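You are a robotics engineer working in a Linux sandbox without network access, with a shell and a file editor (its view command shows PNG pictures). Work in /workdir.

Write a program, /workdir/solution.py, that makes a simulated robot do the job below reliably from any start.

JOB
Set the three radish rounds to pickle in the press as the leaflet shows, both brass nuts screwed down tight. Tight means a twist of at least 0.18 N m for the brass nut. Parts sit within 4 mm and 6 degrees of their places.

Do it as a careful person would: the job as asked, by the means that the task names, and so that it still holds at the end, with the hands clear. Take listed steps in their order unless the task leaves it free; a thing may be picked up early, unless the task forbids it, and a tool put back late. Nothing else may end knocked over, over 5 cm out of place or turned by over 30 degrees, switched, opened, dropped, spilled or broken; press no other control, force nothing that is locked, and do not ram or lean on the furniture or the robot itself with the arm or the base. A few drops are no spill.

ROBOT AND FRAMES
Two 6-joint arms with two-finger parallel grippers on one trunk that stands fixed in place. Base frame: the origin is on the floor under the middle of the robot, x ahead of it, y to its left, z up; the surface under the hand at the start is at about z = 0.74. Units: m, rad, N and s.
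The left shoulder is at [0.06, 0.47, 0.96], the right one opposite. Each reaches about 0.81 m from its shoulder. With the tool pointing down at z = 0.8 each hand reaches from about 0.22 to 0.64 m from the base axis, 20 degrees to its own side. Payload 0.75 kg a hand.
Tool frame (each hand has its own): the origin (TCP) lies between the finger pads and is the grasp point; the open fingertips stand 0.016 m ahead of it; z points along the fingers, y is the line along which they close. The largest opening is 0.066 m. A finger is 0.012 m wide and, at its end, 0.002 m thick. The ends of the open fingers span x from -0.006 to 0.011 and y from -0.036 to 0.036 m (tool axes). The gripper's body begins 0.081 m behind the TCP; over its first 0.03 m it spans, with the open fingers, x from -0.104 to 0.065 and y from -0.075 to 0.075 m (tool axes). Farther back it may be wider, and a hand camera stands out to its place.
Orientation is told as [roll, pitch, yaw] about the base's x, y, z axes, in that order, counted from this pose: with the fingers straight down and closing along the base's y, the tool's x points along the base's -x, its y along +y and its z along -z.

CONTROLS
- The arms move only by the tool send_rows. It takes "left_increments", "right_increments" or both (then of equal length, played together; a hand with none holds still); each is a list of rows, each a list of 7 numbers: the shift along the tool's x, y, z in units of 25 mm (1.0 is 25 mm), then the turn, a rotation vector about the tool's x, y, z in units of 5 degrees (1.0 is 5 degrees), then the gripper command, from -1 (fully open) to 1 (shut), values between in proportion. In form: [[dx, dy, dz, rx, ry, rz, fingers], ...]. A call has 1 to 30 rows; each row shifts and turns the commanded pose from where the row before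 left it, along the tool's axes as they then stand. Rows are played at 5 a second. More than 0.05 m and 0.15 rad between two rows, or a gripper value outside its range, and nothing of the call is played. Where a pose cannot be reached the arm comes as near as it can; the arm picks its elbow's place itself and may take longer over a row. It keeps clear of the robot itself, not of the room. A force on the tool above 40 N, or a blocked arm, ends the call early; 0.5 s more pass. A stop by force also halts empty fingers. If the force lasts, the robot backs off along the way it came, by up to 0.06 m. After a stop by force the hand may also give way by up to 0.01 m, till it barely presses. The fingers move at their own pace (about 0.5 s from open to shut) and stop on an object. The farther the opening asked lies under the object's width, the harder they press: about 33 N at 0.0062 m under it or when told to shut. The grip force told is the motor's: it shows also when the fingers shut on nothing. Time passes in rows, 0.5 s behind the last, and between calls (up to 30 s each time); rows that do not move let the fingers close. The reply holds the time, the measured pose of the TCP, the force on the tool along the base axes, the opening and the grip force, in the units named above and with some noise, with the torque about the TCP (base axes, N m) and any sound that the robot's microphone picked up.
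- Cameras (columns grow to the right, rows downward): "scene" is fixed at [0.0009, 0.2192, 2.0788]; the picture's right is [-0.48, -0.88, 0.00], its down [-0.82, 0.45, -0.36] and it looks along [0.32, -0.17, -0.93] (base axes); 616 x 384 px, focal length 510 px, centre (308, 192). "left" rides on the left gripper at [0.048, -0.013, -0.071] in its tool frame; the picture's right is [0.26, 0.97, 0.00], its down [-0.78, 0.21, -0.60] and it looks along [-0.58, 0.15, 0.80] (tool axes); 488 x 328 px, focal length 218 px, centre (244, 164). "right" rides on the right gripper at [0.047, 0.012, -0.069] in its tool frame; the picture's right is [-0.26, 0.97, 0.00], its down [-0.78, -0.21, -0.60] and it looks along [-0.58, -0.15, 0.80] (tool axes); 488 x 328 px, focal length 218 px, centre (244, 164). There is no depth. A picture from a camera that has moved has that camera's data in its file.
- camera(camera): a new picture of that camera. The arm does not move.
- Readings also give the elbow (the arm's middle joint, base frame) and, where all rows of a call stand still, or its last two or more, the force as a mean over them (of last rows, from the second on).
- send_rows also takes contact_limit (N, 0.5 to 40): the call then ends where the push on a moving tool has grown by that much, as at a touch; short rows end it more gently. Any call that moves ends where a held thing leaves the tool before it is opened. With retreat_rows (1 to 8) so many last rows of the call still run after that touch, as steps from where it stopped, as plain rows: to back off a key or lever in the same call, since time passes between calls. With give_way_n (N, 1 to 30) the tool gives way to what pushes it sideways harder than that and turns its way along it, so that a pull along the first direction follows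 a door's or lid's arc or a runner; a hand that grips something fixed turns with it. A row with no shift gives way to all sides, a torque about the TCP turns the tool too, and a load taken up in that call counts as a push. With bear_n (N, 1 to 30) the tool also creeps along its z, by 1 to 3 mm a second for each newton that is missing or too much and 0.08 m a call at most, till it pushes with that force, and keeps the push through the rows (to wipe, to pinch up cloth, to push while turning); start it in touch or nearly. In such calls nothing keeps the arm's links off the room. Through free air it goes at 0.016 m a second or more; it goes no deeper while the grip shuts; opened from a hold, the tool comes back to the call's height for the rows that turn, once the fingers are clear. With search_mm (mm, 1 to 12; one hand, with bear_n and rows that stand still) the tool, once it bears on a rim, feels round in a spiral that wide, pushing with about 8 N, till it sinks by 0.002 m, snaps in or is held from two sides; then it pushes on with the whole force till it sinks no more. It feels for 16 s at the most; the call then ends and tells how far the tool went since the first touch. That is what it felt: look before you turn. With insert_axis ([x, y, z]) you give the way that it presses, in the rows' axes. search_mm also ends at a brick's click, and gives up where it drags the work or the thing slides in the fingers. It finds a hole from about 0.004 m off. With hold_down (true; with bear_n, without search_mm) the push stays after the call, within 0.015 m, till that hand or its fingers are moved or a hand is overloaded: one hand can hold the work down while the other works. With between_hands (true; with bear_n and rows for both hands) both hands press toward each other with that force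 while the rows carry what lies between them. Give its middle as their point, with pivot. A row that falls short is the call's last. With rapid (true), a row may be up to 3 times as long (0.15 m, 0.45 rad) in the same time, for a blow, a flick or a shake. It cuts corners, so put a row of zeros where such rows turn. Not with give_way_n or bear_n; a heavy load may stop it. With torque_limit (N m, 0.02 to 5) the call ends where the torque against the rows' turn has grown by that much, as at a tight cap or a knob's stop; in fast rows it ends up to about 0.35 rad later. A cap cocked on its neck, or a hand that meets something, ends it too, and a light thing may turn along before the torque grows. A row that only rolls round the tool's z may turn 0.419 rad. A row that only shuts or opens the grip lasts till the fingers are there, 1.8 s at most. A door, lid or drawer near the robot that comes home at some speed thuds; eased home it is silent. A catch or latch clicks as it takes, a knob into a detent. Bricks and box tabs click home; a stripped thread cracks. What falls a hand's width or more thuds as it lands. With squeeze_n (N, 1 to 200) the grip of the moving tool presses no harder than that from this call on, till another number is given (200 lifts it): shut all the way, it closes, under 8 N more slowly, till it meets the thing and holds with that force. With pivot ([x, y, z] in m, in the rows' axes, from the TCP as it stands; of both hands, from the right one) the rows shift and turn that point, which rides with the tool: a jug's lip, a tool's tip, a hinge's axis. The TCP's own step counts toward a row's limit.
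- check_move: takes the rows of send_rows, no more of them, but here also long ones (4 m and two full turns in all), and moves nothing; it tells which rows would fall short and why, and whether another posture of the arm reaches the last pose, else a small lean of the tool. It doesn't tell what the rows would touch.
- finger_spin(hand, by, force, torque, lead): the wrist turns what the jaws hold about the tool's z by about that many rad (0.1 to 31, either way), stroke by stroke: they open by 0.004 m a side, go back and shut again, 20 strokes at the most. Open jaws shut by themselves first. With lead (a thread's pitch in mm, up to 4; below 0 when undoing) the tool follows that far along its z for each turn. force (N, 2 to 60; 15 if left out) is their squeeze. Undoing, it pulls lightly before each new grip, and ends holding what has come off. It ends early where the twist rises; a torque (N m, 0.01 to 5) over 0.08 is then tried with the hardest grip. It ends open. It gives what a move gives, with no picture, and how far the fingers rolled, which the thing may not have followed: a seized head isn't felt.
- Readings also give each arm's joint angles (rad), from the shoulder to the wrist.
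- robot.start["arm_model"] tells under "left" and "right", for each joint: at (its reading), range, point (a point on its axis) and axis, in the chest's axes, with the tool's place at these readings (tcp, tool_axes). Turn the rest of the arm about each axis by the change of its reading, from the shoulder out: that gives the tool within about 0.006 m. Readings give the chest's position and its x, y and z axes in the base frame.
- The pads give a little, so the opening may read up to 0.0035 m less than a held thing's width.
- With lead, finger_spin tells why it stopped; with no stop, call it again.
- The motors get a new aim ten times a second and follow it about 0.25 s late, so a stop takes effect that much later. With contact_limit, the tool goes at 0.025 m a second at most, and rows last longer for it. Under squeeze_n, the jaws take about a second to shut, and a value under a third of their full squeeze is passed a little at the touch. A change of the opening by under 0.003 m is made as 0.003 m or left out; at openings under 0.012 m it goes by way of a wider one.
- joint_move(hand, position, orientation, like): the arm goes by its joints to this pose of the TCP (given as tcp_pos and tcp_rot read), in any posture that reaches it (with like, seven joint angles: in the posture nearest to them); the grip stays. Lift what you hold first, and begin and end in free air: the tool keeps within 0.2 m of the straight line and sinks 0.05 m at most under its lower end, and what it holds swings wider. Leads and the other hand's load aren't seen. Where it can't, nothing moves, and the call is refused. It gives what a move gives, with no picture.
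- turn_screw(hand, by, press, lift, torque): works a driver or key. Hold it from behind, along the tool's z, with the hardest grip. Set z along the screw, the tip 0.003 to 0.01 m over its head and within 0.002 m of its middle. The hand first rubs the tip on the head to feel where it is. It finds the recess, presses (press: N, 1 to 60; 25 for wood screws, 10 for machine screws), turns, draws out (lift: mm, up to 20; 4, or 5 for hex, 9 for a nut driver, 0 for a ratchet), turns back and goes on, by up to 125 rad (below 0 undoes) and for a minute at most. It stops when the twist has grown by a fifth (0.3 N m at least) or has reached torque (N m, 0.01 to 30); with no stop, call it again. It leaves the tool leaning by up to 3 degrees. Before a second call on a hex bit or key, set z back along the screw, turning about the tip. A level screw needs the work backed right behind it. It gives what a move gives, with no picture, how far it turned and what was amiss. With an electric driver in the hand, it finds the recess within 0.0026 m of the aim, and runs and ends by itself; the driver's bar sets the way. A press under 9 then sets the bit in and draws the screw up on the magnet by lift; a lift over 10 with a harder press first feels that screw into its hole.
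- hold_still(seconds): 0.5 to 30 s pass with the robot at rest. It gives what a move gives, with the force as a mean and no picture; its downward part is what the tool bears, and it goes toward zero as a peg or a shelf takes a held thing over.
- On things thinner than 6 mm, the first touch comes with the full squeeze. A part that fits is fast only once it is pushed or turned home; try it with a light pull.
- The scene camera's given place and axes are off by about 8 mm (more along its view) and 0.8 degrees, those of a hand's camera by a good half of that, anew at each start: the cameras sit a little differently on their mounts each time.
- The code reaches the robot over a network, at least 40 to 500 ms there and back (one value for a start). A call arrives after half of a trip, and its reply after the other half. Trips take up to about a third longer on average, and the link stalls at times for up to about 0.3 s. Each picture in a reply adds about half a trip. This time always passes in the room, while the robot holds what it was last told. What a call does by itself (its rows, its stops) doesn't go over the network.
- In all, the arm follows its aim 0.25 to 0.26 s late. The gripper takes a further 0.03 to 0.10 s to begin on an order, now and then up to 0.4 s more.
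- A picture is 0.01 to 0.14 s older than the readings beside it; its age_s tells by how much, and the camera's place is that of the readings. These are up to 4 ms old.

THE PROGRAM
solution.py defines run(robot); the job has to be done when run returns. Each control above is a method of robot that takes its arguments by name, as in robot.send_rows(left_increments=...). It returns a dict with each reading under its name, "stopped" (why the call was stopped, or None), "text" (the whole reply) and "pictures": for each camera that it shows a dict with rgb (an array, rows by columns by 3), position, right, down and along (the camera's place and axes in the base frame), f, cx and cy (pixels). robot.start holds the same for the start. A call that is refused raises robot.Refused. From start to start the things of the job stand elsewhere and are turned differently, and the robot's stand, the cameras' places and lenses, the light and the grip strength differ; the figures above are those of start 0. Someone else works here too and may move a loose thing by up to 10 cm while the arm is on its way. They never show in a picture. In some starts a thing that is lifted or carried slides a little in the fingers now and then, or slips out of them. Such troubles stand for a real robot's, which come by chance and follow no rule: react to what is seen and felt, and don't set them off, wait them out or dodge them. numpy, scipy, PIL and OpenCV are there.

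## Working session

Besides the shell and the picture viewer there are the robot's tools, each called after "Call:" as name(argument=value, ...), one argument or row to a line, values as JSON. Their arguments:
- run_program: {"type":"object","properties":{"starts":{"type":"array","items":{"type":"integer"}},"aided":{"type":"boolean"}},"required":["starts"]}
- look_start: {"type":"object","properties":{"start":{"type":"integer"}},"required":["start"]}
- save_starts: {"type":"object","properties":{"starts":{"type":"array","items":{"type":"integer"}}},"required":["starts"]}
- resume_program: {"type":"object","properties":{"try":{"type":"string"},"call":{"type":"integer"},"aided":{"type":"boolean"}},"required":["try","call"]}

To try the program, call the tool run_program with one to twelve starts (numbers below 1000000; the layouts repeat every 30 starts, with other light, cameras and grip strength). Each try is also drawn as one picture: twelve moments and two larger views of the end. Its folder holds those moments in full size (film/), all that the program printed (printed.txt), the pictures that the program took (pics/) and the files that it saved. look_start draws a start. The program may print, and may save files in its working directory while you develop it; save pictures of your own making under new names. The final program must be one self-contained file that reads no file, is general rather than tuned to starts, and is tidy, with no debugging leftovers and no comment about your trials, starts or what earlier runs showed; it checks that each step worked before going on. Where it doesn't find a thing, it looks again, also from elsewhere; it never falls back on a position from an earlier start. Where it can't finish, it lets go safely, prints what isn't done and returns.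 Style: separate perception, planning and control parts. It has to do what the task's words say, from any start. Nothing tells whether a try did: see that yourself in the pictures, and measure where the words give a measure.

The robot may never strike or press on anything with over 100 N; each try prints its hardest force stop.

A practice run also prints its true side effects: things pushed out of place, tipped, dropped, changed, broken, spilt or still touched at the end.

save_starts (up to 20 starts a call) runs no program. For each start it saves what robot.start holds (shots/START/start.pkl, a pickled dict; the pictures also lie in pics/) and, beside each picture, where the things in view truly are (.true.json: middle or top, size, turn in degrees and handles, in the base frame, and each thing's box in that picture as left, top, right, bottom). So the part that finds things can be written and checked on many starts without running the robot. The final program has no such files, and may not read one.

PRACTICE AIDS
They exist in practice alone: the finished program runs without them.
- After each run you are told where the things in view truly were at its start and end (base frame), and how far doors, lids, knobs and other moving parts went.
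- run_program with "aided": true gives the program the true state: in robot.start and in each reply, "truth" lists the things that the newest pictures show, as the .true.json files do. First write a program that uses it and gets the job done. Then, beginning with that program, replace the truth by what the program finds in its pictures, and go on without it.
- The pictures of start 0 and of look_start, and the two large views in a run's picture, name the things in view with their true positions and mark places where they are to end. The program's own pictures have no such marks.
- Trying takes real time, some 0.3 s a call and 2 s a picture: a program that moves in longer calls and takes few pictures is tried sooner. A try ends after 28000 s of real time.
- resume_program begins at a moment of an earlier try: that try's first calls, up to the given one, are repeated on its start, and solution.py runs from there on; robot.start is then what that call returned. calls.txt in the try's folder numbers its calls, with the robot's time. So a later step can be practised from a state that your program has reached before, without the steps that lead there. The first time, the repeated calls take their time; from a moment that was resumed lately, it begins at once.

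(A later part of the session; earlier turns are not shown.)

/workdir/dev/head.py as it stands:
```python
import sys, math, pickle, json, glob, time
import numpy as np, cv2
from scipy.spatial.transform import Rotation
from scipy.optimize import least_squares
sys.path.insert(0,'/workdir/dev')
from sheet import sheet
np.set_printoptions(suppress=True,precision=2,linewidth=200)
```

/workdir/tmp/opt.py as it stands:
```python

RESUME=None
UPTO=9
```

```bash
cd /workdir; cat src/50_arm* src/60_bench* src/61_skills*
```

```text
# ======================================================================================
# Control: a soft arm with friction in its joints
# ======================================================================================

class Setback(Exception):
    """A step did not go as planned; it can be tried afresh."""


class Arm:
    """Moves one tool to true poses, making up for joint offsets, sag and friction."""

    FRICTION = np.array([3.5, 7.5, 4.0, 1.0, 0.5, 2.0]) * 1e-3  # how far a moving joint trails
    BORNE = 0.008  # the tool rests on something once it stays this far above its command

    def __init__(self, robot, hand):
        self.robot, self.hand, self.model = robot, hand, ArmModel(hand)
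        self.way, self.sag = np.zeros(6), np.zeros(6)
        self.fingers, self.shot = -1.0, None
        self.load = self.hold = None  # the thing in the fingers, and its pose along the tool's axes
        self._read(robot.start)
        self.command = read_pose(robot.start, hand)
        self.aim = self.joints

    def _read(self, reply):
        self.reply = reply
        self.joints = joints_for(self.hand, read_pose(reply, self.hand))
        self.opening = reply[self.hand + "_opening"]

    @property
    def true_joints(self):
        return self.joints + self.model.offsets

    @property
    def tool(self):
        return self.model.tool(self.joints)

    @property
    def lead(self):
        """How far the command is from the tool."""
        return np.linalg.norm((self.command - forward(self.hand, self.joints))[:3, 3])

    def _anchor(self):
        """After a stop or a built-in skill the command starts from where the tool stands."""
        self.command, self.aim = forward(self.hand, self.joints), self.joints
        self.way = np.zeros(6)

    def _play(self, commands, **options):
        rows = []
        for target in commands:
            step = difference(self.command, target)
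            count = max(1, math.ceil(np.linalg.norm(step[:3]) / 0.048),
                        math.ceil(np.linalg.norm(step[3:]) / 0.145))
            start = self.command
            for k in range(1, count + 1):
                waypoint = blend(start, target, k / count)
                step = difference(self.command, waypoint)
                rows.append([*map(float, step[:3] / 0.025), *map(float, np.degrees(step[3:]) / 5),
                             self.fingers])
                self.command = waypoint
        for first in range(0, len(rows), 30):
            self._read(self.robot.send_rows(**{self.hand + "_increments": rows[first:first + 30]},
                                            **options))
            if self.reply["stopped"] or "out of reach" in self.reply["text"]:
                self._anchor()
                raise Setback(f"the {self.hand} arm stopped short ({self.reply['stopped']})")

    def follow(self, path, start=None, **options):
        """Go through true joint angles; a joint that turns back is aimed beyond its friction.

        The way is reckoned from where the arm is, or from start if something holds it back.
        """
        previous, commands = self.true_joints if start is None else start, []
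        for wanted in path:
            change = np.where(np.abs(wanted - previous) > 1e-3, wanted - previous, 0.0)
            way = np.where(change != 0, np.sign(change), self.way)
            self.aim = self.aim + change + (way - self.way) * self.FRICTION
            self.aim[2] = max(self.aim[2], 0.3)
            self.way, previous = way, previous + change
            commands.append(forward(self.hand, self.aim))
        self._play(commands, **options)

    def move(self, goal, pace=0.015):
        """Straight through free air."""
        self.follow(straight_path(self.hand, self.tool, goal, pace))

    def push(self, start, goal, pace=0.015):
        """Move the command as from start to goal, whatever holds the tool back."""
        self.follow(straight_path(self.hand, start, goal, pace), joints_for(self.hand, start))

    def nudge(self, goal):
        """A short step. The big joints stick, so the smaller ones do their last millimetres."""
        now, wanted = self.true_joints, joints_for(self.hand, goal)
        if abs(wanted[0] - now[0]) < 0.0035:
            wanted[0] = now[0]
        kept = np.r_[wanted[0], now[1:]]
        lever = (wrist_of(forward(self.hand, kept + 1e-4 * np.eye(6)[2]))
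                 - wrist_of(forward(self.hand, kept))) / 1e-4
        gap = wrist_of(goal) - wrist_of(forward(self.hand, kept))
        bend = gap[2] / lever[2] if abs(gap[2]) > 0.0015 else 0.0
        if np.linalg.norm(gap - bend * lever) < 0.0025 and abs(gap[2]) < 0.007:
            wanted[1:3] = now[1:3] + [0, bend]
        wrist = wrist_of(forward(self.hand, wanted))
        across = (goal[:2, 3] - wrist[:2]) / HAND_LENGTH
        axis = np.r_[across, -math.sqrt(1 - across @ across)]
        R = rot_exp(np.cross(goal[:3, 2], axis)) @ goal[:3, :3]
        wanted = joints_for(self.hand, pose(wrist + HAND_LENGTH * axis, R))
        self.follow([now + 0.7 * (wanted - now), wanted])

    def miss(self, goal):
        """How far the tool is off sideways, in height and in its turn about the vertical."""
        gap = self.tool[:3, 3] - goal[:3, 3]
        return np.linalg.norm(gap[:2]), gap[2], rot_log(self.tool[:3, :3] @ goal[:3, :3].T)[2]

    def settle(self, goal, within, height=0.003, turn=0.012, rounds=6):
        for _ in range(rounds):
            aside, above, twist = self.miss(goal)
            if aside < within and abs(above) < height and abs(twist) < turn:
                break
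            self.nudge(goal)
        self.note_sag()

    def descend(self, goal, stride=0.008):
        """Down till something bears the tool, and no farther than goal; tells whether it met it."""
        level = self.tool[2, 3]
        while level > goal[2, 3]:
            start = raised(self.tool, level - self.tool[2, 3])
            level = max(level - stride, goal[2, 3])
            self.push(start, raised(goal, level - goal[2, 3]))
            if self.tool[2, 3] - level > self.BORNE:
                self.push(raised(self.tool, level - self.tool[2, 3]), self.tool)
                return True
        return False

    def relax(self):
        """Take the command back to where the tool is, so that it no longer pushes."""
        self.aim, self.way = self.joints + self.sag, np.zeros(6)
        self._play([blend(self.command, forward(self.hand, self.aim), share) for share in (0.5, 1.0)])

    def note_sag(self):
        """In free air: by how much the aim has to differ from the joints just to hold them."""
        self.sag = self.aim - self.joints - self.way * self.FRICTION

    def jump(self, goal):
        """Go by the robot's own joint move, which also sets the command anew."""
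        aim = joints_for(self.hand, goal) - self.model.offsets
        command = forward(self.hand, aim)
        angles = Rotation.from_matrix(command[:3, :3] @ POINTING_DOWN).as_euler("xyz")
        self._read(self.robot.joint_move(hand=self.hand, position=command[:3, 3].tolist(),
                                         orientation=angles.tolist(),
                                         like=np.insert(aim, 2, 0.0).tolist()))
        self.command, self.aim, self.way = command, aim, np.zeros(6)

    def feel(self, force, **options):
        """Let the robot itself press straight down, and feel for a hole if the options say so."""
        down = self.command[:3, :3].T @ -UP
        self._read(self.robot.send_rows(**{self.hand + "_increments": [[0.0] * 6 + [self.fingers]] * 5},
                                        bear_n=force, insert_axis=down.tolist(), **options))
        self._anchor()

    def spin(self, **options):
        self._read(self.robot.finger_spin(hand=self.hand, **options))
        self.fingers = float(np.clip(1 - 2 * self.opening / FULL_OPENING, -1, 1))
        self._anchor()

    def set_fingers(self, opening, **options):
        fingers = float(np.clip(1 - 2 * opening / FULL_OPENING, -1, 1))
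        if fingers != self.fingers:
            self.fingers = fingers
            self._play([self.command], **options)

    def shoot(self):
        record = self.robot.camera(camera=self.hand)["pictures"][self.hand]
        joints = joints_for(self.hand, told_place(record) @ inverse(CAMERA_MOUNT[self.hand]))
        self.shot = Shot(self.hand, record["rgb"], told_lens(record), joints, self.opening)
        return self.shot

    def blank_picture(self):
        """The camera's lens and what the fingers now cover, for planning a view."""
        return self.model.picture(self.shot._replace(opening=self.opening))


# ======================================================================================
# Control: moving about the table and looking at it
# ======================================================================================

class Bench:
    """Both arms, of which one works at a time, and what the cameras tell of the table."""

    # Swing and lean (degrees) and distance of the views from which an arm is calibrated.
    CALIBRATION_VIEWS = ((90, 45, 0.42), (-60, 45, 0.42), (-80, 15, 0.25), (110, 15, 0.25))

    def __init__(self, robot):
        self.robot, self.world = robot, World()
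        self.arms = {hand: Arm(robot, hand) for hand in SIDE}
        self.models = {hand: arm.model for hand, arm in self.arms.items()}
        self.parked, self.correction = set(), np.eye(4)

    def travel(self, arm, goal):
        arm.follow(route(arm.model, Terrain(self.world, arm.load), moving_points(arm), arm.tool,
                         within_reach(arm.model, goal), 0.025 if arm.load else 0.04))

    def park(self, *hands):
        for hand in sorted(set(hands) - self.parked):
            if self.world.clutter is not None:
                self.travel(self.arms[hand], park_pose(hand))
            self.arms[hand].jump(park_pose(hand))
            self.parked.add(hand)

    def use(self, hand):
        self.park(*(other for other in SIDE if other != hand))
        self.parked.discard(hand)
        return self.arms[hand]

    def overview(self):
        self.park(*SIDE)
        return self.robot.camera(camera="scene")["pictures"]["scene"]

    def calibrate(self):
        world, record = self.world, self.overview()
        world.search(scene_picture(record), [world.tub])
        if world.tub.pose is None:
            raise Setback("the tub is not to be seen")
        calibration = Calibration(self.models, world.tub.pose)
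        for hand in SIDE:
            arm, shots = self.use(hand), []
            for swing, lean, distance in self.CALIBRATION_VIEWS:
                view = view_pose(hand, world.tub.position + 0.04 * UP, *np.radians([swing, lean]), distance)
                arm.follow(joint_path(arm.true_joints, joints_for(hand, within_reach(arm.model, view)), 0.04))
                shots.append(arm.shoot())
            if not calibration.add_fingers(shots) or sum(calibration.add(shot, TUB, 0.55) for shot in shots) < 3:
                raise Setback(f"the {hand} camera does not show the fingers and the tub")
        self.correction = scene_correction(record, world.tub.pose, calibration.tub)
        world.place(world.tub, calibration.tub)

    def survey(self):
        """Find everything that is not yet in the tub afresh."""
        world, picture = self.world, scene_picture(self.overview(), self.correction)
        world.renew(picture)
        world.chart(picture)
        if world.missing():
            raise Setback(f"the {world.missing()[0].shape.name} is not to be seen")

    def picture(self, arm):
        """A picture from the hand; what the hand holds is placed in it."""
        picture = arm.model.picture(arm.shoot())
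        if arm.load:
            tool, thing = picture.place @ inverse(arm.model.mount), arm.load
            expected = tool @ arm.hold
            sighting = fit(picture, thing.shape, expected, carried(HOLD_DOUBT, tool, expected))
            if sighting.support < 0.3:
                raise Setback(f"the {thing.shape.name} has shifted in the fingers")
            thing.pose, arm.hold = sighting.pose, inverse(tool) @ sighting.pose
        return picture

    def locate(self, picture, thing, shift_mm, turn_deg):
        """Correct the pose of a thing that lies about where it is expected."""
        sighting = fit(picture, thing.shape, thing.pose, resting_doubt(thing.shape, shift_mm, turn_deg),
                       self.world.others(thing))
        if sighting.support < 0.5 or sighting.count < 12:
            raise Setback(f"the {thing.shape.name} is not where it was")
        self.world.place(thing, sighting.pose)

    def look(self, arm, thing, near):
        """Find a thing from the place round this tool pose that shows it best."""
        self.world.lay_flat(thing)
        self.travel(arm, vantage(self.world, arm, thing, near))
        self.locate(self.picture(arm), thing, 6, 4)

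    def look_again(self, arm, thing):
        """Refine a pose that was just found, if enough of the thing shows from here."""
        picture = self.picture(arm)
        if len(telling_edges(picture, thing.shape, thing.pose, self.world.others(thing))) >= 25:
            self.locate(picture, thing, 1.5, 0.7)


# ======================================================================================
# Control: carrying, sliding and drawing things
# ======================================================================================

def approach(bench, arm, thing, local, clearance):
    """Bring the open hand over its pose along the thing's axes, by sight; returns that pose."""
    arm.set_fingers(FULL_OPENING)
    bench.look(arm, thing, raised(upright(thing.pose) @ local, clearance))
    hover = within_reach(arm.model, raised(upright(thing.pose) @ local, clearance))
    bench.travel(arm, hover)
    arm.settle(hover, 0.003, 0.005, 0.03)
    bench.look_again(arm, thing)
    return upright(thing.pose) @ local


def grasp(arm, goal, grips, opening):
    """Go down round the thing and close on it."""
    arm.set_fingers(opening)
    arm.settle(raised(goal, arm.miss(goal)[1]), 0.002, 0.005)
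    arm.descend(goal, stride=0.012)
    if arm.miss(goal)[1] > 0.008:
        raise Setback("the fingers came down on something")
    arm.set_fingers(0.0, squeeze_n=grips.squeeze)
    if abs(arm.opening - grips.width) > 0.005:
        raise Setback("the fingers did not close on the part")


def rise(arm, height):
    """Straight up, as far as the reach allows; a push that the arm has built up is let go first."""
    arm.relax()
    arm.move(within_reach(arm.model, raised(arm.tool, height)), 0.01)


def depth_of(shape, grip):
    """How far the fingertips reach below the thing's top."""
    return shape.size[2] - apply(grip, [0, 0, FINGERTIP])[2] + 0.004


def pick(bench, carry):
    thing, arm = carry.thing, bench.use(carry.hand)
    thing.pose = thing.pose @ carry.turn
    goal = approach(bench, arm, thing, carry.grip, depth_of(thing.shape, carry.grip) + 0.012)
    grasp(arm, goal, GRIPS[thing.shape], carry.opening)
    arm.load, arm.hold = thing, inverse(arm.tool) @ thing.pose
    arm.hold[1, 3] = inverse(carry.grip)[1, 3]
    rise(arm, 0.025)
    bench.picture(arm)
    return arm


def release(arm, gap):
    """Open a little; tells how far the fingers have to rise to be clear of the thing."""
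    thing, depth = arm.load, depth_of(arm.load.shape, inverse(arm.hold))
    thing.pose, arm.load = arm.tool @ arm.hold, None
    arm.set_fingers(GRIPS[thing.shape].width + gap)
    return depth


def put_down(bench, arm, target):
    thing = arm.load
    bench.travel(arm, raised(target @ inverse(arm.hold), 0.03))
    bench.picture(arm)
    goal = target @ inverse(arm.hold)
    arm.move(raised(goal, 0.012))
    arm.descend(raised(goal, -0.016))
    rise(arm, release(arm, 0.014) + 0.03)
    arm.set_fingers(FULL_OPENING)
    bench.world.lay_flat(thing)
    bench.locate(bench.picture(arm), thing, 4, 3)


def slide(bench, plan):
    """Press shut fingertips on the thing and take it along."""
    thing, arm = plan.thing, bench.use(plan.hand)
    press = approach(bench, arm, thing, inverse(upright(thing.pose)) @ plan.press, 0.02)
    arm.set_fingers(0.0, squeeze_n=200)
    arm.descend(raised(press, -0.016))
    press = arm.tool
    arm.push(press, raised(press, -0.011))
    haul(arm, shifted(press, plan.shift))
    thing.pose = shifted(thing.pose, (arm.tool - press)[:3, 3] * [1, 1, 0])
    rise(arm, 0.05)


def haul(arm, goal):
    """Draw something along the table; the command leads by as much as friction needs."""
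    way = unit((goal - arm.tool)[:3, 3] * [1, 1, 0])
    for _ in range(6):
        rest = (goal - arm.tool)[:3, 3] * [1, 1, 0]
        if rest @ way < 0.003 or arm.lead > 0.06:
            break
        arm.push(arm.tool, shifted(arm.tool, rest), 0.008)
    arm.relax()


def drag(bench, plan):
    """Take the tub by a post and draw it along."""
    tub, arm = bench.world.tub, bench.use(plan.hand)
    local = plan.post @ plan.grip
    goal = approach(bench, arm, tub, local, depth_of(TUB, local) + 0.012)
    grasp(arm, goal, GRIPS[POST], GRIPS[POST].width + 0.016)
    start = arm.tool
    haul(arm, shifted(start, plan.shift))
    post = (tub.pose @ plan.post + arm.tool - start)[:2, 3]
    along = unit(post - (tub.pose @ inverse(plan.post))[:2, 3]) * np.sign(plan.post[0, 3])
    bench.world.place(tub, flat_pose(*(post - along * plan.post[0, 3]), math.atan2(*along[::-1])))
    arm.set_fingers(GRIPS[POST].width + 0.016)
    rise(arm, depth_of(TUB, local) + 0.03)
    arm.set_fingers(FULL_OPENING)
    bench.locate(bench.picture(arm), tub, 8, 5)
```

```bash
cd /workdir; cat src/62_fitting_in* src/70_job* dev/rec.py dev/j1.py dev/go.sh dev/build.sh dev/show.py dev/refit.py dev/s1.py dev/ed.py
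```

```text
# ======================================================================================
# Control: putting parts in their seats
# ======================================================================================

def line_up(bench, arm, local, height):
    """Hold the load so high over its pose along the tub's axes, by sight; returns the tool's goal."""
    tub = bench.world.tub

    def goal():
        return tub.pose @ local @ inverse(arm.hold)

    bench.look(arm, tub, raised(goal(), height))
    bench.travel(arm, raised(goal(), height + 0.004))
    for _ in range(2):
        bench.look_again(arm, tub)
        arm.settle(raised(goal(), height), 0.001, turn=0.007)
    return goal()


def wiggle(arm, radius):
    """Bear down lightly and go round in small circles, twisting to and fro."""
    start, turns = arm.tool, np.linspace(0, 4 * math.pi, 25)[1:]
    swell = np.sin(turns / 4) ** 2
    path = [pose(start[:3, 3] + size * radius * heading(angle) - 0.006 * UP,
                 rot_z(size * radius * 5 * math.sin(2.5 * angle)) @ start[:3, :3])
            for angle, size in zip(turns, np.sqrt(swell))]
    arm.follow(joints_for(arm.hand, np.array(path)))
    arm.relax()


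def lower_in(arm, goal):
    """Down onto the seat; a part that catches on an edge is worked free."""
    for radius in (0.004, 0.007, None):
        if arm.descend(raised(goal, 0.008)) and radius:
            wiggle(arm, radius)
    if arm.miss(goal)[1] < 0.014:
        arm.settle(raised(goal, arm.miss(goal)[1]), 0.001, 0.01, rounds=3)
        arm.descend(raised(goal, -0.016), stride=0.006)
    if arm.miss(goal)[1] > 0.006:
        raise Setback(f"the {arm.load.shape.name} does not go in")


def put_in_tub(bench, arm, seat, local):
    thing, tub = arm.load, bench.world.tub
    lower_in(arm, line_up(bench, arm, local, seat.entry + 0.007))
    rise(arm, release(arm, 0.005) + seat.entry + 0.01)
    arm.set_fingers(FULL_OPENING)
    thing.seat = inverse(tub.pose) @ thing.pose
    bench.look(arm, tub, arm.tool)
    bench.locate(bench.picture(arm), thing, 2, 2)
    thing.seat = inverse(tub.pose) @ thing.pose


def put_on_posts(bench, arm, seat, local):
    """The bar is tipped a little, so that the hole by the hand takes its stud first."""
    thing, tub, hole = arm.load, bench.world.tub, pose((-POST_X, 0, 0))
    tipped = local @ hole @ pose(rotation=rot_y(-0.025)) @ inverse(hole)
    goal = line_up(bench, arm, tipped, seat.entry + 0.005)
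    for _ in range(3):
        arm.descend(raised(goal, 0.004), stride=0.006)
        if arm.miss(goal)[1] < 0.012:
            break
        bench.look_again(arm, tub)
        arm.feel(5, search_mm=4)
    else:
        raise Setback("the bar does not go on the posts")
    arm.descend(raised(goal, -0.012), stride=0.006)
    rise(arm, release(arm, 0.014) + 0.05)
    arm.set_fingers(FULL_OPENING)
    thing.seat = local
    bench.look(arm, tub, arm.tool)
    bench.locate(bench.picture(arm), thing, 2, 1)
    thing.seat = inverse(tub.pose) @ thing.pose


def screw_on(bench, arm, seat, local):
    thing, tub = arm.load, bench.world.tub
    goal = line_up(bench, arm, local, seat.entry + 0.006)
    arm.descend(goal, stride=0.005)
    arm.feel(5, search_mm=4)
    for _ in range(6):
        arm.spin(by=20, force=15, torque=0.3, lead=1.25)
        thing.pose = arm.tool @ arm.hold
        bench.picture(arm)
    release(arm, 0.014)
    thing.seat = local
    rise(arm, 0.05)


# ======================================================================================
# The job
# ======================================================================================

class Job:
    FITTINGS = {GRID: put_in_tub, RADISH: put_in_tub, PLATE: put_in_tub, BAR: put_on_posts, NUT: screw_on}

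    def __init__(self, robot):
        self.bench = Bench(robot)
        self.world = self.bench.world
        self.planner = Planner(self.world, self.bench.models)

    def perform(self, move):
        bench = self.bench
        if isinstance(move, Slide):
            slide(bench, move)
            bench.survey()
        elif isinstance(move, Drag):
            drag(bench, move)
        elif move.seat is None:
            put_down(bench, pick(bench, move), move.target)
        else:
            local = inverse(self.world.tub.pose) @ move.target
            self.FITTINGS[move.seat.shape](bench, pick(bench, move), move.seat, local)

    def recover(self, why):
        bench = self.bench
        for hand, arm in bench.arms.items():
            if hand not in bench.parked:
                rise(arm, 0.06)
                assert not arm.load
                arm.set_fingers(FULL_OPENING)
        bench.survey()

    def place_tub(self):
        for _ in range(8):
            move = self.planner.tub_move()
            if move is None:
                return
            try:
                self.perform(move)
            except Setback as why:
                self.recover(why)

    def fill(self, seat):
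        for _ in range(8):
            move = self.planner.next_move([t for t in self.world.things
                                           if t.shape is seat.shape and t.seat is None], seat)
            if move is None:
                break
            try:
                self.perform(move)
                if isinstance(move, Carry) and move.seat:
                    return
            except Setback as why:
                self.recover(why)
        raise Setback("no way was found")

import pickle, time, traceback
MAX_SETBACKS=3
np.set_printoptions(suppress=True,precision=1,linewidth=200)
class Recorder:
    def __init__(s,robot): s._r=robot; s.start=robot.start; s.Refused=robot.Refused; s.log=[('start',{},robot.start)]; s.out=open('dev.txt','w'); s.truth=robot.start.get('truth'); s.t=0; s.n=0; s.fits=[]
    def __getattr__(s,name):
        if name.startswith('__'): raise AttributeError(name)
        def call(**kw):
            rep=getattr(s._r,name)(**kw); s.n+=1; s.log.append((name,kw,{k:v for k,v in dict(rep).items() if k!='pictures' or name=='camera'})); s.truth=rep.get('truth') or s.truth; s.t=rep.get('t',s.t); return rep
        return call
    def P(s,*a): print(f'[{s.n} {s.t:.0f}s]',*a,file=s.out,flush=True)
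    def save(s,**extra): pickle.dump(dict(log=s.log,fits=s.fits,**extra),open('log.pkl','wb'))
_SH={'press tub':TUB,'drain grid':GRID,'radish round':RADISH,'pressing plate':PLATE,'cross bar':BAR,'brass nut':NUT,'small cutting board':BOARD}
def instrument(robot):
    G=globals(); P=robot.P; old_fit=G['fit']
    def fit_(picture,shape,prior,cov,others=(),tries=3):
        s=old_fit(picture,shape,prior,cov,others,tries)
        if picture.rgb.shape[0]==328 and shape.name!='fingers' and abs(picture.place[2,3])>.1:
            d=difference(prior,s.pose); tr=[t for t in robot.truth or [] if _SH.get(t['name']) is shape]; e=''
            if tr:
                c=apply(s.pose,[0,0,shape.corners[:,2].max()/2]); t=min(tr,key=lambda t:np.linalg.norm(c-t['centre'])); e=f"err {(c-t['centre'])*1e3} yaw {math.degrees(wrap(yaw_of(s.pose)-math.radians(t['yaw']),math.pi)) if shape.symmetry else 0:.1f} tilt {math.degrees(tilt_of(s.pose)):.1f}/{t.get('tilt')}"
            robot.fits.append(dict(n=robot.n,place=picture.place,lens=picture.lens,blocked=np.packbits(picture.blocked),shape=shape.name,prior=prior,cov=cov,pose=s.pose,others=[(a.name,b) for a,b in others],truth=robot.truth))
            P('   fit',shape.name[:5],f'{s.support:.2f}/{s.count:.0f}',d[:3]*1e3,np.degrees(d[3:]),e)
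        return s
    G['fit']=fit_
    for name in ('settle','descend'):
        def wrapm(old,name=name):
            def f(self,goal,*a,**k):
                n=robot.n; r=old(self,goal,*a,**k); P('  ',name,self.hand[0],robot.n-n,np.array(self.miss(goal))*1e3,r if r is not None else ''); return r
            return f
        setattr(Arm,name,wrapm(getattr(Arm,name)))
    for name in ('feel','spin'):
        def wrapm(old,name=name):
            def f(self,*a,**k):
                T=self.tool; r=old(self,*a,**k); P('  ',name,a,k,'moved',(self.tool-T)[:3,3]*1e3,'open',round(self.opening*1e3,1),'|',self.reply['stopped'],'|',' '.join(l for l in self.reply['text'].split('\n') if not l.startswith(('left_','right_','chest','t:')))[:500]); return r
            return f
        setattr(Arm,name,wrapm(getattr(Arm,name)))
    old_r=Job.recover
    def recover(self,why): P('SETBACK',why); robot.setbacks=getattr(robot,'_r') and robot.__dict__.get('setbacks',0)+1; assert robot.setbacks<=MAX_SETBACKS; old_r(self,why)
    Job.recover=recover
    old_f=Arm.set_fingers
    def sf(self,o,**k):
        n=robot.n; old_f(self,o,**k)
        if robot.n>n and o<.066: P('   fingers',round(o*1e3),'->',round(self.opening*1e3,1),self.reply[self.hand+'_gripper_force'])
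    Arm.set_fingers=sf
    old_p=Job.perform
    def perform(self,m):
        checkpoint(self,robot)
        if isinstance(m,Carry): P('CARRY',m.thing.shape.name,m.hand,'lean',round(math.degrees(math.asin(-m.grip[2,0]))),'merit',round(m.merit,1),m.thing.position[:2]*1e3,'->',m.seat.name if m.seat else m.target[:2,3]*1e3)
        elif isinstance(m,Slide): P('SLIDE',m.thing.shape.name,m.hand,round(math.degrees(math.acos(-m.press[2,2]))),m.thing.position[:2]*1e3,m.shift[:2]*1e3)
        else: P('DRAG',m.hand,m.shift[:2]*1e3)
        old_p(self,m)
        if isinstance(m,Carry) and m.seat and m.thing.seat is not None: P('  SEAT est',(m.thing.seat-m.seat.pose)[:3,3]*1e3,'true',true_seats(robot,self.world,m.thing.shape))
    Job.perform=perform
def true_seats(robot,W,shape):
    tub=[t for t in robot.truth or [] if t['name']=='press tub']
    if not tub: return None
    y=math.radians(tub[0]['yaw']); y+=math.pi*(math.cos(y-yaw_of(W.tub.pose))<0); V=inverse(flat_pose(*tub[0]['centre'][:2],y))
    return [((apply(V,t['centre'])-[0,0,shape.size[2]/2])*1e3,t.get('tilt')) for t in robot.truth if _SH.get(t['name']) is shape and np.linalg.norm(apply(V,t['centre'])[:2]/[.125,.05])<1]
def checkpoint(job,robot):
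    b=job.bench; W=b.world
    pickle.dump(dict(arms={h:{k:(v and tuple(v) if k=='shot' else v if k not in('load',) else v and W.things.index(v)) for k,v in a.__dict__.items() if k not in('robot','model','reply')} for h,a in b.arms.items()},errors={h:m.errors for h,m in b.models.items()},
        things=[(t.pose,t.seat) for t in W.things],bare=W.bare,clutter=W.clutter,parked=b.parked,correction=b.correction,board_moved=job.planner.board_moved,n=robot.n),open(f'cp{robot.n}.pkl','wb'))
def restore(job,robot,path):
    d=pickle.load(open(path,'rb')); b=job.bench; W=b.world
    for h,a in b.arms.items():
        a.__dict__.update(d['arms'][h]); a.model.errors=d['errors'][h]; a.shot=Shot(*a.shot)
        if a.load is not None: a.load=W.things[a.load]
    for t,(p,s) in zip(W.things,d['things']): t.pose,t.seat=p,s
    W.bare,W.clutter,b.parked,b.correction,job.planner.board_moved=d['bare'],d['clutter'],d['parked'],d['correction'],d['board_moved']; robot.n=d['n']
def run(robot):
    robot=Recorder(robot); instrument(robot); job=Job(robot); P=robot.P; off=0
    try:
        if RESUME: restore(job,robot,RESUME); off=robot.n
        else: job.bench.calibrate(); job.bench.survey(); P('surveyed')
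        job.place_tub(); seats=[GRID_SEAT,*RADISH_SEATS,PLATE_SEAT,BAR_SEAT,*NUT_SEATS]
        for s in seats[sum(t.seat is not None for t in job.world.things):UPTO]: job.fill(s)
        checkpoint(job,robot); job.bench.park(*SIDE)
    except Exception: P(traceback.format_exc()[-900:])
    finally: robot.save(errors={h:m.errors for h,m in job.bench.models.items()},offset=off)
#!/bin/bash
# go.sh [upto] [run call]
cd /workdir; R=None; [ -n "$2" ] && R="'/workdir/$(ls runs/$2*/cp$3.pkl)'"
printf "\nRESUME=$R\nUPTO=${1:-9}\n" > tmp/opt.py; dev/build.sh dev/rec.py tmp/opt.py dev/j1.py
#!/bin/bash
# usage: build.sh [dev file]  -> solution.py (src + optional dev tail)
cd /workdir; cat src/*.py "$@" > solution.py; python -m py_compile solution.py && wc -l solution.py
exec(open('/workdir/dev/lib.py').read())
NAMED={s.name:s for s in (TUB,GRID,RADISH,PLATE,BAR,NUT,BOARD)}
def load(run):
    d=pickle.load(open(glob.glob(f'/workdir/runs/{run}*/log.pkl')[0],'rb')); off=d.get('offset',0)
    for f in d['fits']:
        rep=d['log'][f['n']-off][2]; f['hand']=list(rep['pictures'])[0]; f['rec']=rep['pictures'][f['hand']]; p=Picture(f['rec']['rgb'],f['place'],f['lens']); p.blocked=np.unpackbits(f['blocked']).reshape(328,488); f['pic']=p
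        f['others']=[(NAMED[a],b) for a,b in f['others']]; f['shape']=NAMED[f['shape']]
    return d
if __name__=='__main__':
    d=load(sys.argv[1]); ns=eval(sys.argv[2]); z=float(sys.argv[3]) if len(sys.argv)>3 else 1; ims=[]
    for n in ns:
        fs=[f for f in d['fits'] if f['n']==n]
        if fs: ims.append(overlay(fs[0]['pic'],[(f['shape'],f['pose'],match_edges(f['pic'],f['shape'],f['pose'],spread(.1,.1),f['others'])) for f in fs],z))
        else: ims.append(cv2.resize(list(d['log'][n-d.get('offset',0)][2]['pictures'].values())[0]['rgb'][:,:,::-1].astype(np.uint8),(int(488*z),int(328*z))))
    sheet(ims,max(1,int(1950//(488*z))),'/workdir/tmp/a.png',1,ns)
exec(open('/workdir/dev/wire.py').read())
def refit(f,**k):
    p=f['pic']; s=fit(p,f['shape'],f['prior'],f['cov'],f['others'],**k); return s
if __name__=='__main__':
    d=load(sys.argv[1]); ns=eval(sys.argv[2]) if len(sys.argv)>2 else None; ims=[]
    for f in d['fits']:
        if ns and f['n'] not in ns: continue
        s=refit(f); e=np.abs(apply(s.pose-f['pose'],f['shape'].corners)).max()*1e3
        if ns or e>1: print(f['n'],f['shape'].name,f'{s.support:.2f}/{s.count:.0f}','change',round(e,1),difference(f['prior'],s.pose)*[1e3,1e3,1e3,57,57,57]); ims.append(overlay(f['pic'],[(f['shape'],s.pose,s.matches)],1.3))
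    if ims: sheet(ims,3,'/workdir/tmp/a.png',1,list(range(len(ims))))
exec(open('/workdir/dev/lib.py').read())
recs=[(int(f.split('start')[1].split('/')[0]),pickle.load(open(f,'rb'))['scene']) for f in sorted(glob.glob('runs/01[04]*/log.pkl'))]
recs+=[(s,pickle.load(open(f'shots/{s}/start.pkl','rb'))['pictures']['scene']) for s in range(30)]
ims=[]
for s,r in recs:
    t0=time.time(); W=World(); W.search(scene_picture(r),[W.tub]); tr=start_truth(s); tub=[T for sh,T in tr if sh is TUB][0]
    if W.tub.pose is None or np.linalg.norm((W.tub.pose-tub)[:2,3])>.06: print(s,'no tub',W.tub.pose is None); continue
    if abs(wrap(yaw_of(tub)-yaw_of(W.tub.pose)))>1: tub=tub@pose(rotation=rot_z(math.pi))
    e0=(W.tub.pose-tub)[:2,3]*1e3; p=scene_picture(r,scene_correction(r,W.tub.pose,tub)); W.tub.pose=tub; W.search(p,W.things); W.chart(p); o=[]
    for t in W.things[1:]:
        if t.pose is None: o.append(t.shape.name[:2]+'-'); continue
        d,T=min(((np.linalg.norm((T-t.pose)[:2,3]),T) for sh,T in tr if sh is t.shape),key=lambda x:x[0]); o.append(f'{t.shape.name[:2]}{d*1e3:.0f}')
    print(s,e0.round(),*o,round(time.time()-t0,1))
    v=TopView(p); im=sample(r['rgb'],p.project(np.eye(4),v.points))[:,:,::-1].copy(); im[W.clutter>0]//=2; im[W.bare,0]=255; ims.append(im[::-1,::-1].copy())
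sheet(ims[:4]+ims[-8:],4,'tmp/a.png')
def sub(p,a,b,n=1):
    p='/workdir/'+p; s=open(p).read(); assert a in s,(p,a); open(p,'w').write(s.replace(a,b) if n==0 else s.replace(a,b,n))
def between(p,a,b,new):
    p='/workdir/'+p; s=open(p).read(); i=s.index(a); j=s.index(b,i+1) if b else len(s); open(p,'w').write(s[:i]+new+s[j:])
```

```bash
cd /workdir; cat dev/lib.py dev/wire.py dev/p1.py dev/trace.py dev/lay.py; ls runs; cat runs/018_start7/dev.txt; cat runs/018_start21/dev.txt
```

```text
import os; os.environ.setdefault('OMP_NUM_THREADS','1')
exec(open('/workdir/dev/head.py').read())
for _f in sorted(glob.glob('/workdir/src/*.py')): exec(compile(open(_f).read(),_f,'exec'))
from data import shots
def mkshot(s):
    h=s['cam']; return Shot(h,s['pic']['rgb'],told_lens(s['pic']),joints_for(h,read_pose(s['rep'],h)),s['rep'][h+'_opening'])
SH={'press tub':TUB,'drain grid':GRID,'radish round':RADISH,'pressing plate':PLATE,'cross bar':BAR,'brass nut':NUT,'small cutting board':BOARD}
def truth(things):
    return [(SH[t['name']],flat_pose(*t['centre'][:2],math.radians(t['yaw']),t['centre'][2]-t['size'][2]/2)) for t in things if t['name'] in SH]
def start_truth(s): return truth(json.load(open(f'/workdir/shots/{s%30}/pics/000_scene.true.json'))['things'])
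def overlay(pic,items,z=1,im=None):
    if im is None:
        im=cv2.resize(np.ascontiguousarray(pic.rgb[:,:,::-1]).astype(np.uint8),None,fx=z,fy=z,interpolation=cv2.INTER_CUBIC)
    P=lambda u:tuple(np.round((u+.5)*z-.5).clip(-1e4,1e4).astype(int))
    for shape,T,m in items:
        for u in pic.project(T,shape.point[visible_edges(pic,shape,T,())[0]]): cv2.circle(im,P(u),0 if z<2 else 1,(0,0,255),-1)
        if m is not None:
            for u in m.pixel: cv2.circle(im,P(u),0 if z<2 else 1,(255,0,255) if shape is GRID else (0,255,0),-1)
    return im
exec(open('/workdir/dev/show.py').read().split("if __name__")[0])
def crop(f,shape,T,z,pts=None,pad=12,size=None):
    u=f['pic'].project(T,shape.corners if pts is None else pts); lo=np.maximum(u.min(0)-pad,0).astype(int); hi=np.minimum(u.max(0)+pad,[488,328]).astype(int)
    if size: z=min(size[0]/(hi-lo)[0],size[1]/(hi-lo)[1])
    im=cv2.resize(np.ascontiguousarray(f['rec']['rgb'][lo[1]:hi[1],lo[0]:hi[0],::-1]).astype(np.uint8),None,fx=z,fy=z,interpolation=cv2.INTER_CUBIC)
    allp=np.vstack([shape.point]+list(shape.footprints))
    for q in f['pic'].project(T,allp): cv2.circle(im,tuple(np.round((q-lo+.5)*z-.5).astype(int)),1,(0,0,255),-1)
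    if size: im=cv2.copyMakeBorder(im,0,max(0,size[1]-im.shape[0]),0,max(0,size[0]-im.shape[1]),0)[:size[1],:size[0]]
    return im
exec(open('/workdir/dev/lib.py').read())
from lay import layout
def true_world(s):
    W=World(); R=TopView.RASTER; c=np.zeros(R.shape,np.uint8); pts=R.points(0)
    for t in layout(s):
        T=flat_pose(*t['centre'][:2],math.radians(t['yaw']),t['centre'][2]-t['size'][2]/2)
        if t['name'] in SH:
            th=next((x for x in W.things if x.shape is SH[t['name']] and x.pose is None),None)
            if th: th.pose=T; T[2,3]=TABLE_Z+(0.006 if T[2,3]>.7445 else 0.003 if T[2,3]>.7415 else 0)
        else: cv2.fillConvexPoly(c,R.hull(apply(T,np.array([[1,1,0],[1,-1,0],[-1,1,0],[-1,-1,0]])*(np.array(t['size'])/2+.006))),1)
    c[(pts[...,0]>.715)&(np.abs(pts[...,1]+.02)<.19)]=1
    d=cv2.distanceTransform(c,cv2.DIST_L2,3)*R.cell
    W.clutter=c*(TABLE_Z+.06+np.where(pts[...,0]>.7,1.4,.3)*d); W.bare=(c==0)&(pts[...,0]>.25); return W
def lean_of(G): return round(math.degrees(math.asin(G[2,0]*-1)))
def play(s,seed=0,shake=False):
    W=true_world(s); rng=np.random.default_rng(seed+s); M={h:ArmModel(h) for h in SIDE}
    for m in M.values(): m.errors[:6]=rng.normal(size=6)*np.radians([1,.8,1,3,2,3])
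    P=Planner(W,M); out=[]; t0=time.time(); W.tub.pose[2,3]=TABLE_Z
    def do(m):
        if isinstance(m,Carry):
            out.append(f"{m.thing.shape.name[:3]}{'' if m.seat else '>'}{m.hand[0].upper()}{lean_of(m.grip)}({m.merit:.1f})"); m.thing.pose=m.target
            if m.seat: m.thing.seat=inverse(W.tub.pose)@m.target
        elif isinstance(m,Slide): out.append(f"slide-{m.thing.shape.name[:3]}{m.hand[0].upper()}{round(math.degrees(math.acos(-m.press[2,2])))}{(m.shift[:2]*100).round().astype(int)}"); m.thing.pose=shifted(m.thing.pose,m.shift)
        else:
            out.append(f"drag{m.hand[0].upper()}{lean_of(m.grip)}{(m.shift[:2]*1e3).round().astype(int)}"); a=(W.tub.pose@m.post)[:3,3]+m.shift; b=(W.tub.pose@inverse(m.post))[:3,3]; u=unit(a-b)*np.sign(m.post[0,3])
            W.place(W.tub,flat_pose(*(a-u*m.post[0,3])[:2],math.atan2(u[1],u[0])))
    for k in range(8):
        m=P.tub_move()
        if m is None: break
        do(m)
    out.append(f'tub{(W.tub.position[:2]*1e3).round().astype(int)}')
    for st in [GRID_SEAT,*RADISH_SEATS,PLATE_SEAT,BAR_SEAT,*NUT_SEATS]:
        for k in range(7):
            ths=[t for t in W.things if t.shape is st.shape and t.seat is None]
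            if shake and k==0:
                t=ths[0]; te=Terrain(W,t); c=shifted(flat_pose(*t.position[:2],yaw_of(t.pose)),np.c_[rng.uniform(-.07,.07,(200,2)),np.zeros(200)]); c=c[(te.crowding(t.shape,c,.005)==0)&(c[:,0,3]<.68)]
                if len(c): t.pose=c[0]
            m=P.next_move(ths,st)
            if m is None: out.append('FAIL:'+st.name); t=ths[0]; t.seat=st.pose; t.pose=W.tub.pose@st.pose; break
            do(m)
            if getattr(m,'seat',None): break
        else: out.append('LOOP')
    print(s,*out,f'{time.time()-t0:.0f}s',flush=True)
if __name__=='__main__':
    for s in eval(sys.argv[1]): play(s,shake=len(sys.argv)>2)
exec(open('/workdir/dev/lib.py').read())
def trace(run,a,b):
    d=pickle.load(open(glob.glob(f'/workdir/runs/{run}*/log.pkl')[0],'rb')); off=d.get('offset',0); cmd={h:read_pose(d['log'][0][2],h) for h in SIDE}; last={}
    for n,(name,kw,rep) in enumerate(d['log']):
        n+=off
        for h in SIDE:
            if name=='joint_move' and kw['hand']==h: cmd[h]=pose(kw['position'],Rotation.from_euler('xyz',kw['orientation']).as_matrix()@POINTING_DOWN)
            elif name=='send_rows' and h+'_increments' in kw:
                for r in kw[h+'_increments']: cmd[h]=nudged(cmd[h],np.r_[np.array(r[:3])*.025,np.radians(r[3:6])*5])
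            elif not(name=='finger_spin' and kw['hand']==h): continue
            q=joints_for(h,read_pose(rep,h)); c=joints_for(h,cmd[h]); T=forward(h,q+d['errors'][h][:6])
            if a<=n<=b and h in last: print(n,h[0],len(kw.get(h+'_increments',[])),'daim',((c-last[h][0])*1e3).round().astype(int),'dq',((q-last[h][1])*1e3).round().astype(int),'lag',((c-q)*1e3).round().astype(int),(T[:3,3]*1e3).round(1),'F',np.round(rep[h+'_ft_force']).astype(int),rep['stopped'] or '')
            last[h]=(c,q)
if __name__=='__main__': trace(sys.argv[1],int(sys.argv[2]),int(sys.argv[3]))
exec(open('/workdir/dev/head.py').read())
def layout(s):
    seen={}
    for c in ('scene','left','right'):
        for t in json.load(open(f'/workdir/shots/{s}/pics/000_{c}.true.json'))['things']: seen[(t['name'],tuple(t['centre']))]=t
    return list(seen.values())
COL={'press tub':(40,60,140),'drain grid':(0,160,0),'pressing plate':(80,180,220),'cross bar':(20,30,90),'brass nut':(0,170,255),'radish round':(200,0,200),'small cutting board':(220,140,60)}
if __name__=='__main__':
    ims=[]
    for s in range(30):
        im=np.full((210,380,3),235,np.uint8); P=lambda x,y:(int(190-y*380),int(210-(x-0.24)*380))
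        for sy in (-.47,.47):
            for r,c in ((.593,(0,0,0)),(.69,(160,160,160))): cv2.circle(im,P(.06,sy),int(r*380),c,1)
        for t in sorted(layout(s),key=lambda t:t['centre'][2]):
            c=COL.get(t['name'],(150,150,150)); a=np.radians(t['yaw']); R=np.array([[np.cos(a),-np.sin(a)],[np.sin(a),np.cos(a)]])
            if t['name'] in('radish round','brass nut'): cv2.circle(im,P(*t['centre'][:2]),int(t['size'][0]*190),c,-1)
            else: cv2.fillPoly(im,[np.array([P(*(t['centre'][:2]+R@(np.array(k)*t['size'][:2]/2))) for k in ((1,1),(1,-1),(-1,-1),(-1,1))])],c)
        cv2.rectangle(im,(0,0),(379,209),(0,0,0),1); ims.append(im)
    sheet(ims,5,'/workdir/tmp/a.png',1,list(range(30)))
003_start3
004_start0
005_start11
006_start7
007_start7
008_start7
009_start7
010_start0
010_start21
011_start21
012_start21
013_start21
014_start21
014_start5
015_start7
016_start7
017_start21
017_start7
018_start21
018_start7
[24 64s] surveyed
[24 64s] CARRY bar right lean 25 merit 3.9 [ 494.8 -126. ] -> [ 360. -145.]
[26 73s]    fit bar 0.89/204 [12.  -2.3 -8.5] [ 0.  -2.1  0.8] err [ 9.5 -8.5 -8.5] yaw -0.1 tilt 2.1/0
[31 80s]    settle r 4 [ 1.3 -1.2  3.4] 
[32 80s]    fit bar 0.99/157 [-5.1  2.2  5.3] [-0.4  2.  -0.9] err [ 4.5 -6.2 -3.3] yaw -0.9 tilt 0.4/0
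[33 81s]    fingers 48 -> 48.1 0.2
[35 83s]    settle r 2 [ 1.2 -0.2  0.4] 
[37 86s]    descend r 2 [ 1.2  0.7 -3.8] False
[38 87s]    fingers 0 -> 31.0 32.7
[41 90s]    fit bar 0.97/141 [-2.2  0.3  0.3] [-0.3 -0.8  0.1] err [ 1.5 -5.4 -3. ] yaw -0.5 tilt 1.4/1
[43 96s]    fit bar 0.26/37 [ 0.  -0.   0.2] [ 0.  0. -0.] err [ 0.5 -5.4 -2.7] yaw -0.6 tilt 1.2/2
[43 96s] SETBACK the bar has shifted in the fingers
[45 100s] ingers")
<run_path>.Setback: the bar has shifted in the fingers

During handling of the above exception, another exception occurred:

Traceback (most recent call last):
  File "solution.py", line 2052, in run
    job.place_tub(); seats=[GRID_SEAT,*RADISH_SEATS,PLATE_SEAT,BAR_SEAT,*NUT_SEATS]
    ~~~~~~~~~~~~~^^
  File "solution.py", line 1958, in place_tub
    self.recover(why)
    ~~~~~~~~~~~~^^^^^
  File "solution.py", line 2012, in recover
    def recover(self,why): P('SETBACK',why); robot.setbacks=getattr(robot,'_r') and robot.__dict__.get('setbacks',0)+1; assert robot.setbacks<=MAX_SETBACKS; old_r(self,why)
                                                                                                                                                             ~~~~~^^^^^^^^^^
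  File "solution.py", line 1946, in recover
    assert not arm.load
           ^^^^^^^^^^^^
AssertionError

[24 62s] surveyed
[24 62s] CARRY grid left lean -8 merit 4.1 [395.3 145.4] -> [345. 140.]
[26 72s]    fit grid 1.00/256 [-1.8 -3.2 -0.9] [-0.1  0.3  0.2] err [ 0.8  4.7 -0.4] yaw 1.2 tilt 0.4/0
[27 73s]    settle l 0 [ 1.3  2.7 -4.7] 
[28 73s]    fit grid 0.99/240 [ 0.   0.  -0.3] [0.1 0.  0. ] err [ 0.8  4.7 -0.7] yaw 1.2 tilt 0.4/0
[29 74s]    fingers 20 -> 20.1 0.0
[29 74s]    settle l 0 [ 0.9  0.  -7.4] 
[32 78s]    descend l 3 [ 0.8  0.4 -5. ] False
[33 79s]    fingers 0 -> 3.0 29.1
[36 82s]    fit grid 0.96/177 [ 0.4  0.2 -0.2] [-0.  -0.1 -0.4] err [ 0.2  5.  -1.5] yaw 1.1 tilt 0.9/1
[38 86s]    fit grid 0.90/166 [ 0.1  0.  -0.2] [ 0.1 -0.2 -0.1] err [ 0.  4. -2.] yaw 1.2 tilt 1.4/2
[43 92s]    descend l 4 [ 0.9 14.8 -3.2] True
[44 93s]    fingers 18 -> 17.9 0.0
[48 97s]    fit grid 0.98/237 [-0.4 -0.4 -1.4] [0.3 0.5 0.1] err [-0.   3.6 -0.9] yaw 1.4 tilt 0.6/0
[48 97s] DRAG left [-24.1  67.4]
[51 106s]    fit tub 1.00/99 [ 0.4 -0.8 -0.8] [-0.2 -0.9  0. ] err [ 5.1  4.1 -0.8] yaw 1.2 tilt 0.9/0
[53 108s]    settle l 1 [ 2.  -4.2  2.3] 
[54 108s]    fit tub 0.99/89 [0.4 0.5 0.3] [ 0.1 -0.1  0. ] err [ 4.7  4.4 -0.5] yaw 1.3 tilt 0.9/0
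[55 109s]    fingers 34 -> 33.8 0.1
[55 109s]    settle l 0 [1.3 0.  2.1] 
[61 116s]    descend l 6 [ 1.4  3.5 -4.8] False
[62 117s]    fingers 0 -> 17.5 28.5
[66 123s]    fingers 34 -> 34.6 0.1
[70 128s]    fit tub 0.94/87 [-1.7  4.2  0.2] [-0.1 -0.8 -2.5] err [5.2 4.5 0.2] yaw 1.2 tilt 0.8/0
[70 128s] DRAG left [4. 7.]
[72 130s]    fit tub 0.95/79 [-0.6 -0.4  0.3] [-0.3 -0.7 -0. ] err [5.5 4.1 0.2] yaw 1.2 tilt 0.7/0
[73 132s]    settle l 0 [ 0.4  2.6 -7.1] 
[74 132s]    fit tub 1.00/79 [ 0.1  0.4 -0.6] [ 0.1 -0.   0. ] err [ 5.1  4.1 -0.3] yaw 1.2 tilt 0.7/0
[75 133s]    fingers 34 -> 33.8 0.1
[75 133s]    settle l 0 [ 0.5  0.  -9.8] 
[83 142s]    descend l 8 [ 1.  -1.3 -3.5] False
[84 144s]    fingers 0 -> 17.9 28.9
[91 152s]    fingers 34 -> 33.8 0.0
[95 157s]    fit tub 1.00/79 [-0.3  0.2  0. ] [-0.2 -0.7 -0.2] err [5.2 3.5 0. ] yaw 1.7 tilt 0.7/0
[95 157s] DRAG right [-11.    1.4]
[99 169s]    fit tub 1.00/152 [-0.5  3.2 -0.8] [ 0.2 -0.1 -0.3] err [ 2.5  3.3 -0.8] yaw 1.4 tilt 0.3/0
[100 171s]    settle r 0 [ 0.8  2.3 -3.9] 
[101 171s]    fit tub 0.99/139 [-0.2 -0.  -0.4] [-0.1  0.1  0.1] err [ 2.4  3.3 -1.2] yaw 1.4 tilt 0.1/0
[102 172s]    fingers 34 -> 33.8 0.0
[102 172s]    settle r 0 [ 0.2  0.  -1.5] 
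[108 179s]    descend r 6 [ 0.5  2.9 -0.6] False
[109 180s]    fingers 0 -> 17.9 29.2
[113 185s]    fingers 34 -> 33.8 0.1
[117 190s]    fit tub 1.00/142 [-0.1 -0.  -1. ] [-0.  -0.1  0.1] err [ 2.   3.9 -1. ] yaw 1.7 tilt 0.1/0
[117 190s] CARRY grid left lean -20 merit 3.4 [345.  139.7] -> the grid in the tub
[122 206s]    fit grid 0.98/252 [ 1.  -1.6 -0.5] [-0.1  0.2 -0.1] err [1.9 4.  0. ] yaw 1.3 tilt 0.2/0
[123 207s]    settle l 0 [0.2 0.8 2.1] 
[124 207s]    fit grid 0.98/233 [-0.3  0.  -0.2] [0. 0. 0.] err [ 1.8  3.7 -0.1] yaw 1.3 tilt 0.2/0
[125 208s]    fingers 20 -> 19.4 0.1
[125 208s]    settle l 0 [0.6 0.  4.1] 
[128 212s]    descend l 3 [ 0.7  0.8 -3.2] False
[129 213s]    fingers 0 -> 3.0 29.7
[132 215s]    fit grid 0.93/186 [ 0.7  0.  -0.3] [ 0.2 -0.2  0. ] err [ 2.4  3.5 -0.6] yaw 0.9 tilt 0.2/0
[135 225s]    fit grid 0.93/188 [ 0.1 -0.  -0. ] [-0.4 -0.5  0.3] err [ 2.8  4.5 -1.8] yaw 1.0 tilt 0.7/1
[135 225s]    fit tub 1.00/37 [ 2.  -0.9 -0. ] [ 0.1 -0.1  0. ] err [ 3.  6. -0.] yaw 1.7 tilt 0.1/0
[138 228s]    fit grid 0.96/194 [ 0. -0. -0.] [ 0.4 -0.  -0. ] err [ 2.2  5.1 -1.3] yaw 1.0 tilt 0.3/1
[139 229s]    settle l 1 [0.4 1.5 0.8] 
[140 229s]    fit grid 0.92/185 [-0.  -0.1  0. ] [-0.1 -0.  -0. ] err [ 3.1  5.2 -1.4] yaw 0.8 tilt 0.2/0
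[140 229s]    settle l 0 [0.5 1.6 0.2] 
[147 236s]    descend l 7 [ 1.1 -1.1 -2.6] False
[147 236s]    descend l 0 [ 1.1 -1.1 -2.6] False
[147 236s]    descend l 0 [ 1.1 -1.1 -2.6] False
[148 237s]    settle l 1 [ 0.5 -2.3 -1.9] 
[151 240s]    descend l 3 [ 1.6 19.5  4.3] True
[152 242s]    fingers 9 -> 8.0 0.0
[157 248s]    fit tub 0.94/148 [-1.1 -0.3  0.9] [-0.3 -0.2  0.1] err [2.9 4.8 0.9] yaw 1.8 tilt 0.3/0
[158 248s]    fit grid 0.85/111 [1.5 0.1 2.3] [ 0.3 -2.   0.2] err [3.3 4.2 1.1] yaw 2.3 tilt 2.3/0
[158 248s]   SEAT est [ 0.7 -1.2  5.7] true [(array([ 1. , -1. , 22.5]), 0)]
[158 248s] Traceback (most recent call last):
  File "solution.py", line 2053, in run
    for s in seats[sum(t.seat is not None for t in job.world.things):UPTO]: job.fill(s)
                                                                            ~~~~~~~~^^^
  File "solution.py", line 1972, in fill
    raise Setback("no way was found")
<run_path>.Setback: no way was found
```

View /workdir/start0/pics/000_scene.png

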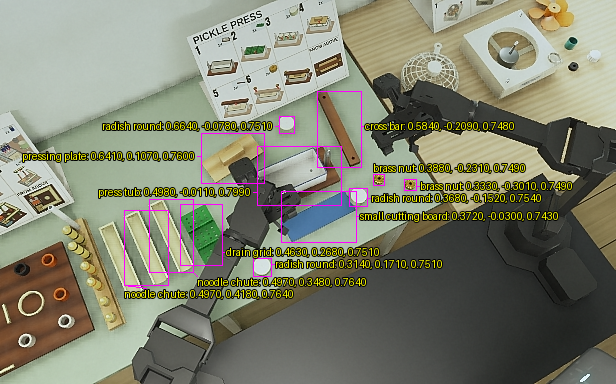

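```bash
cd /workdir; dev/go.sh
```

```text
2078 solution.py
```

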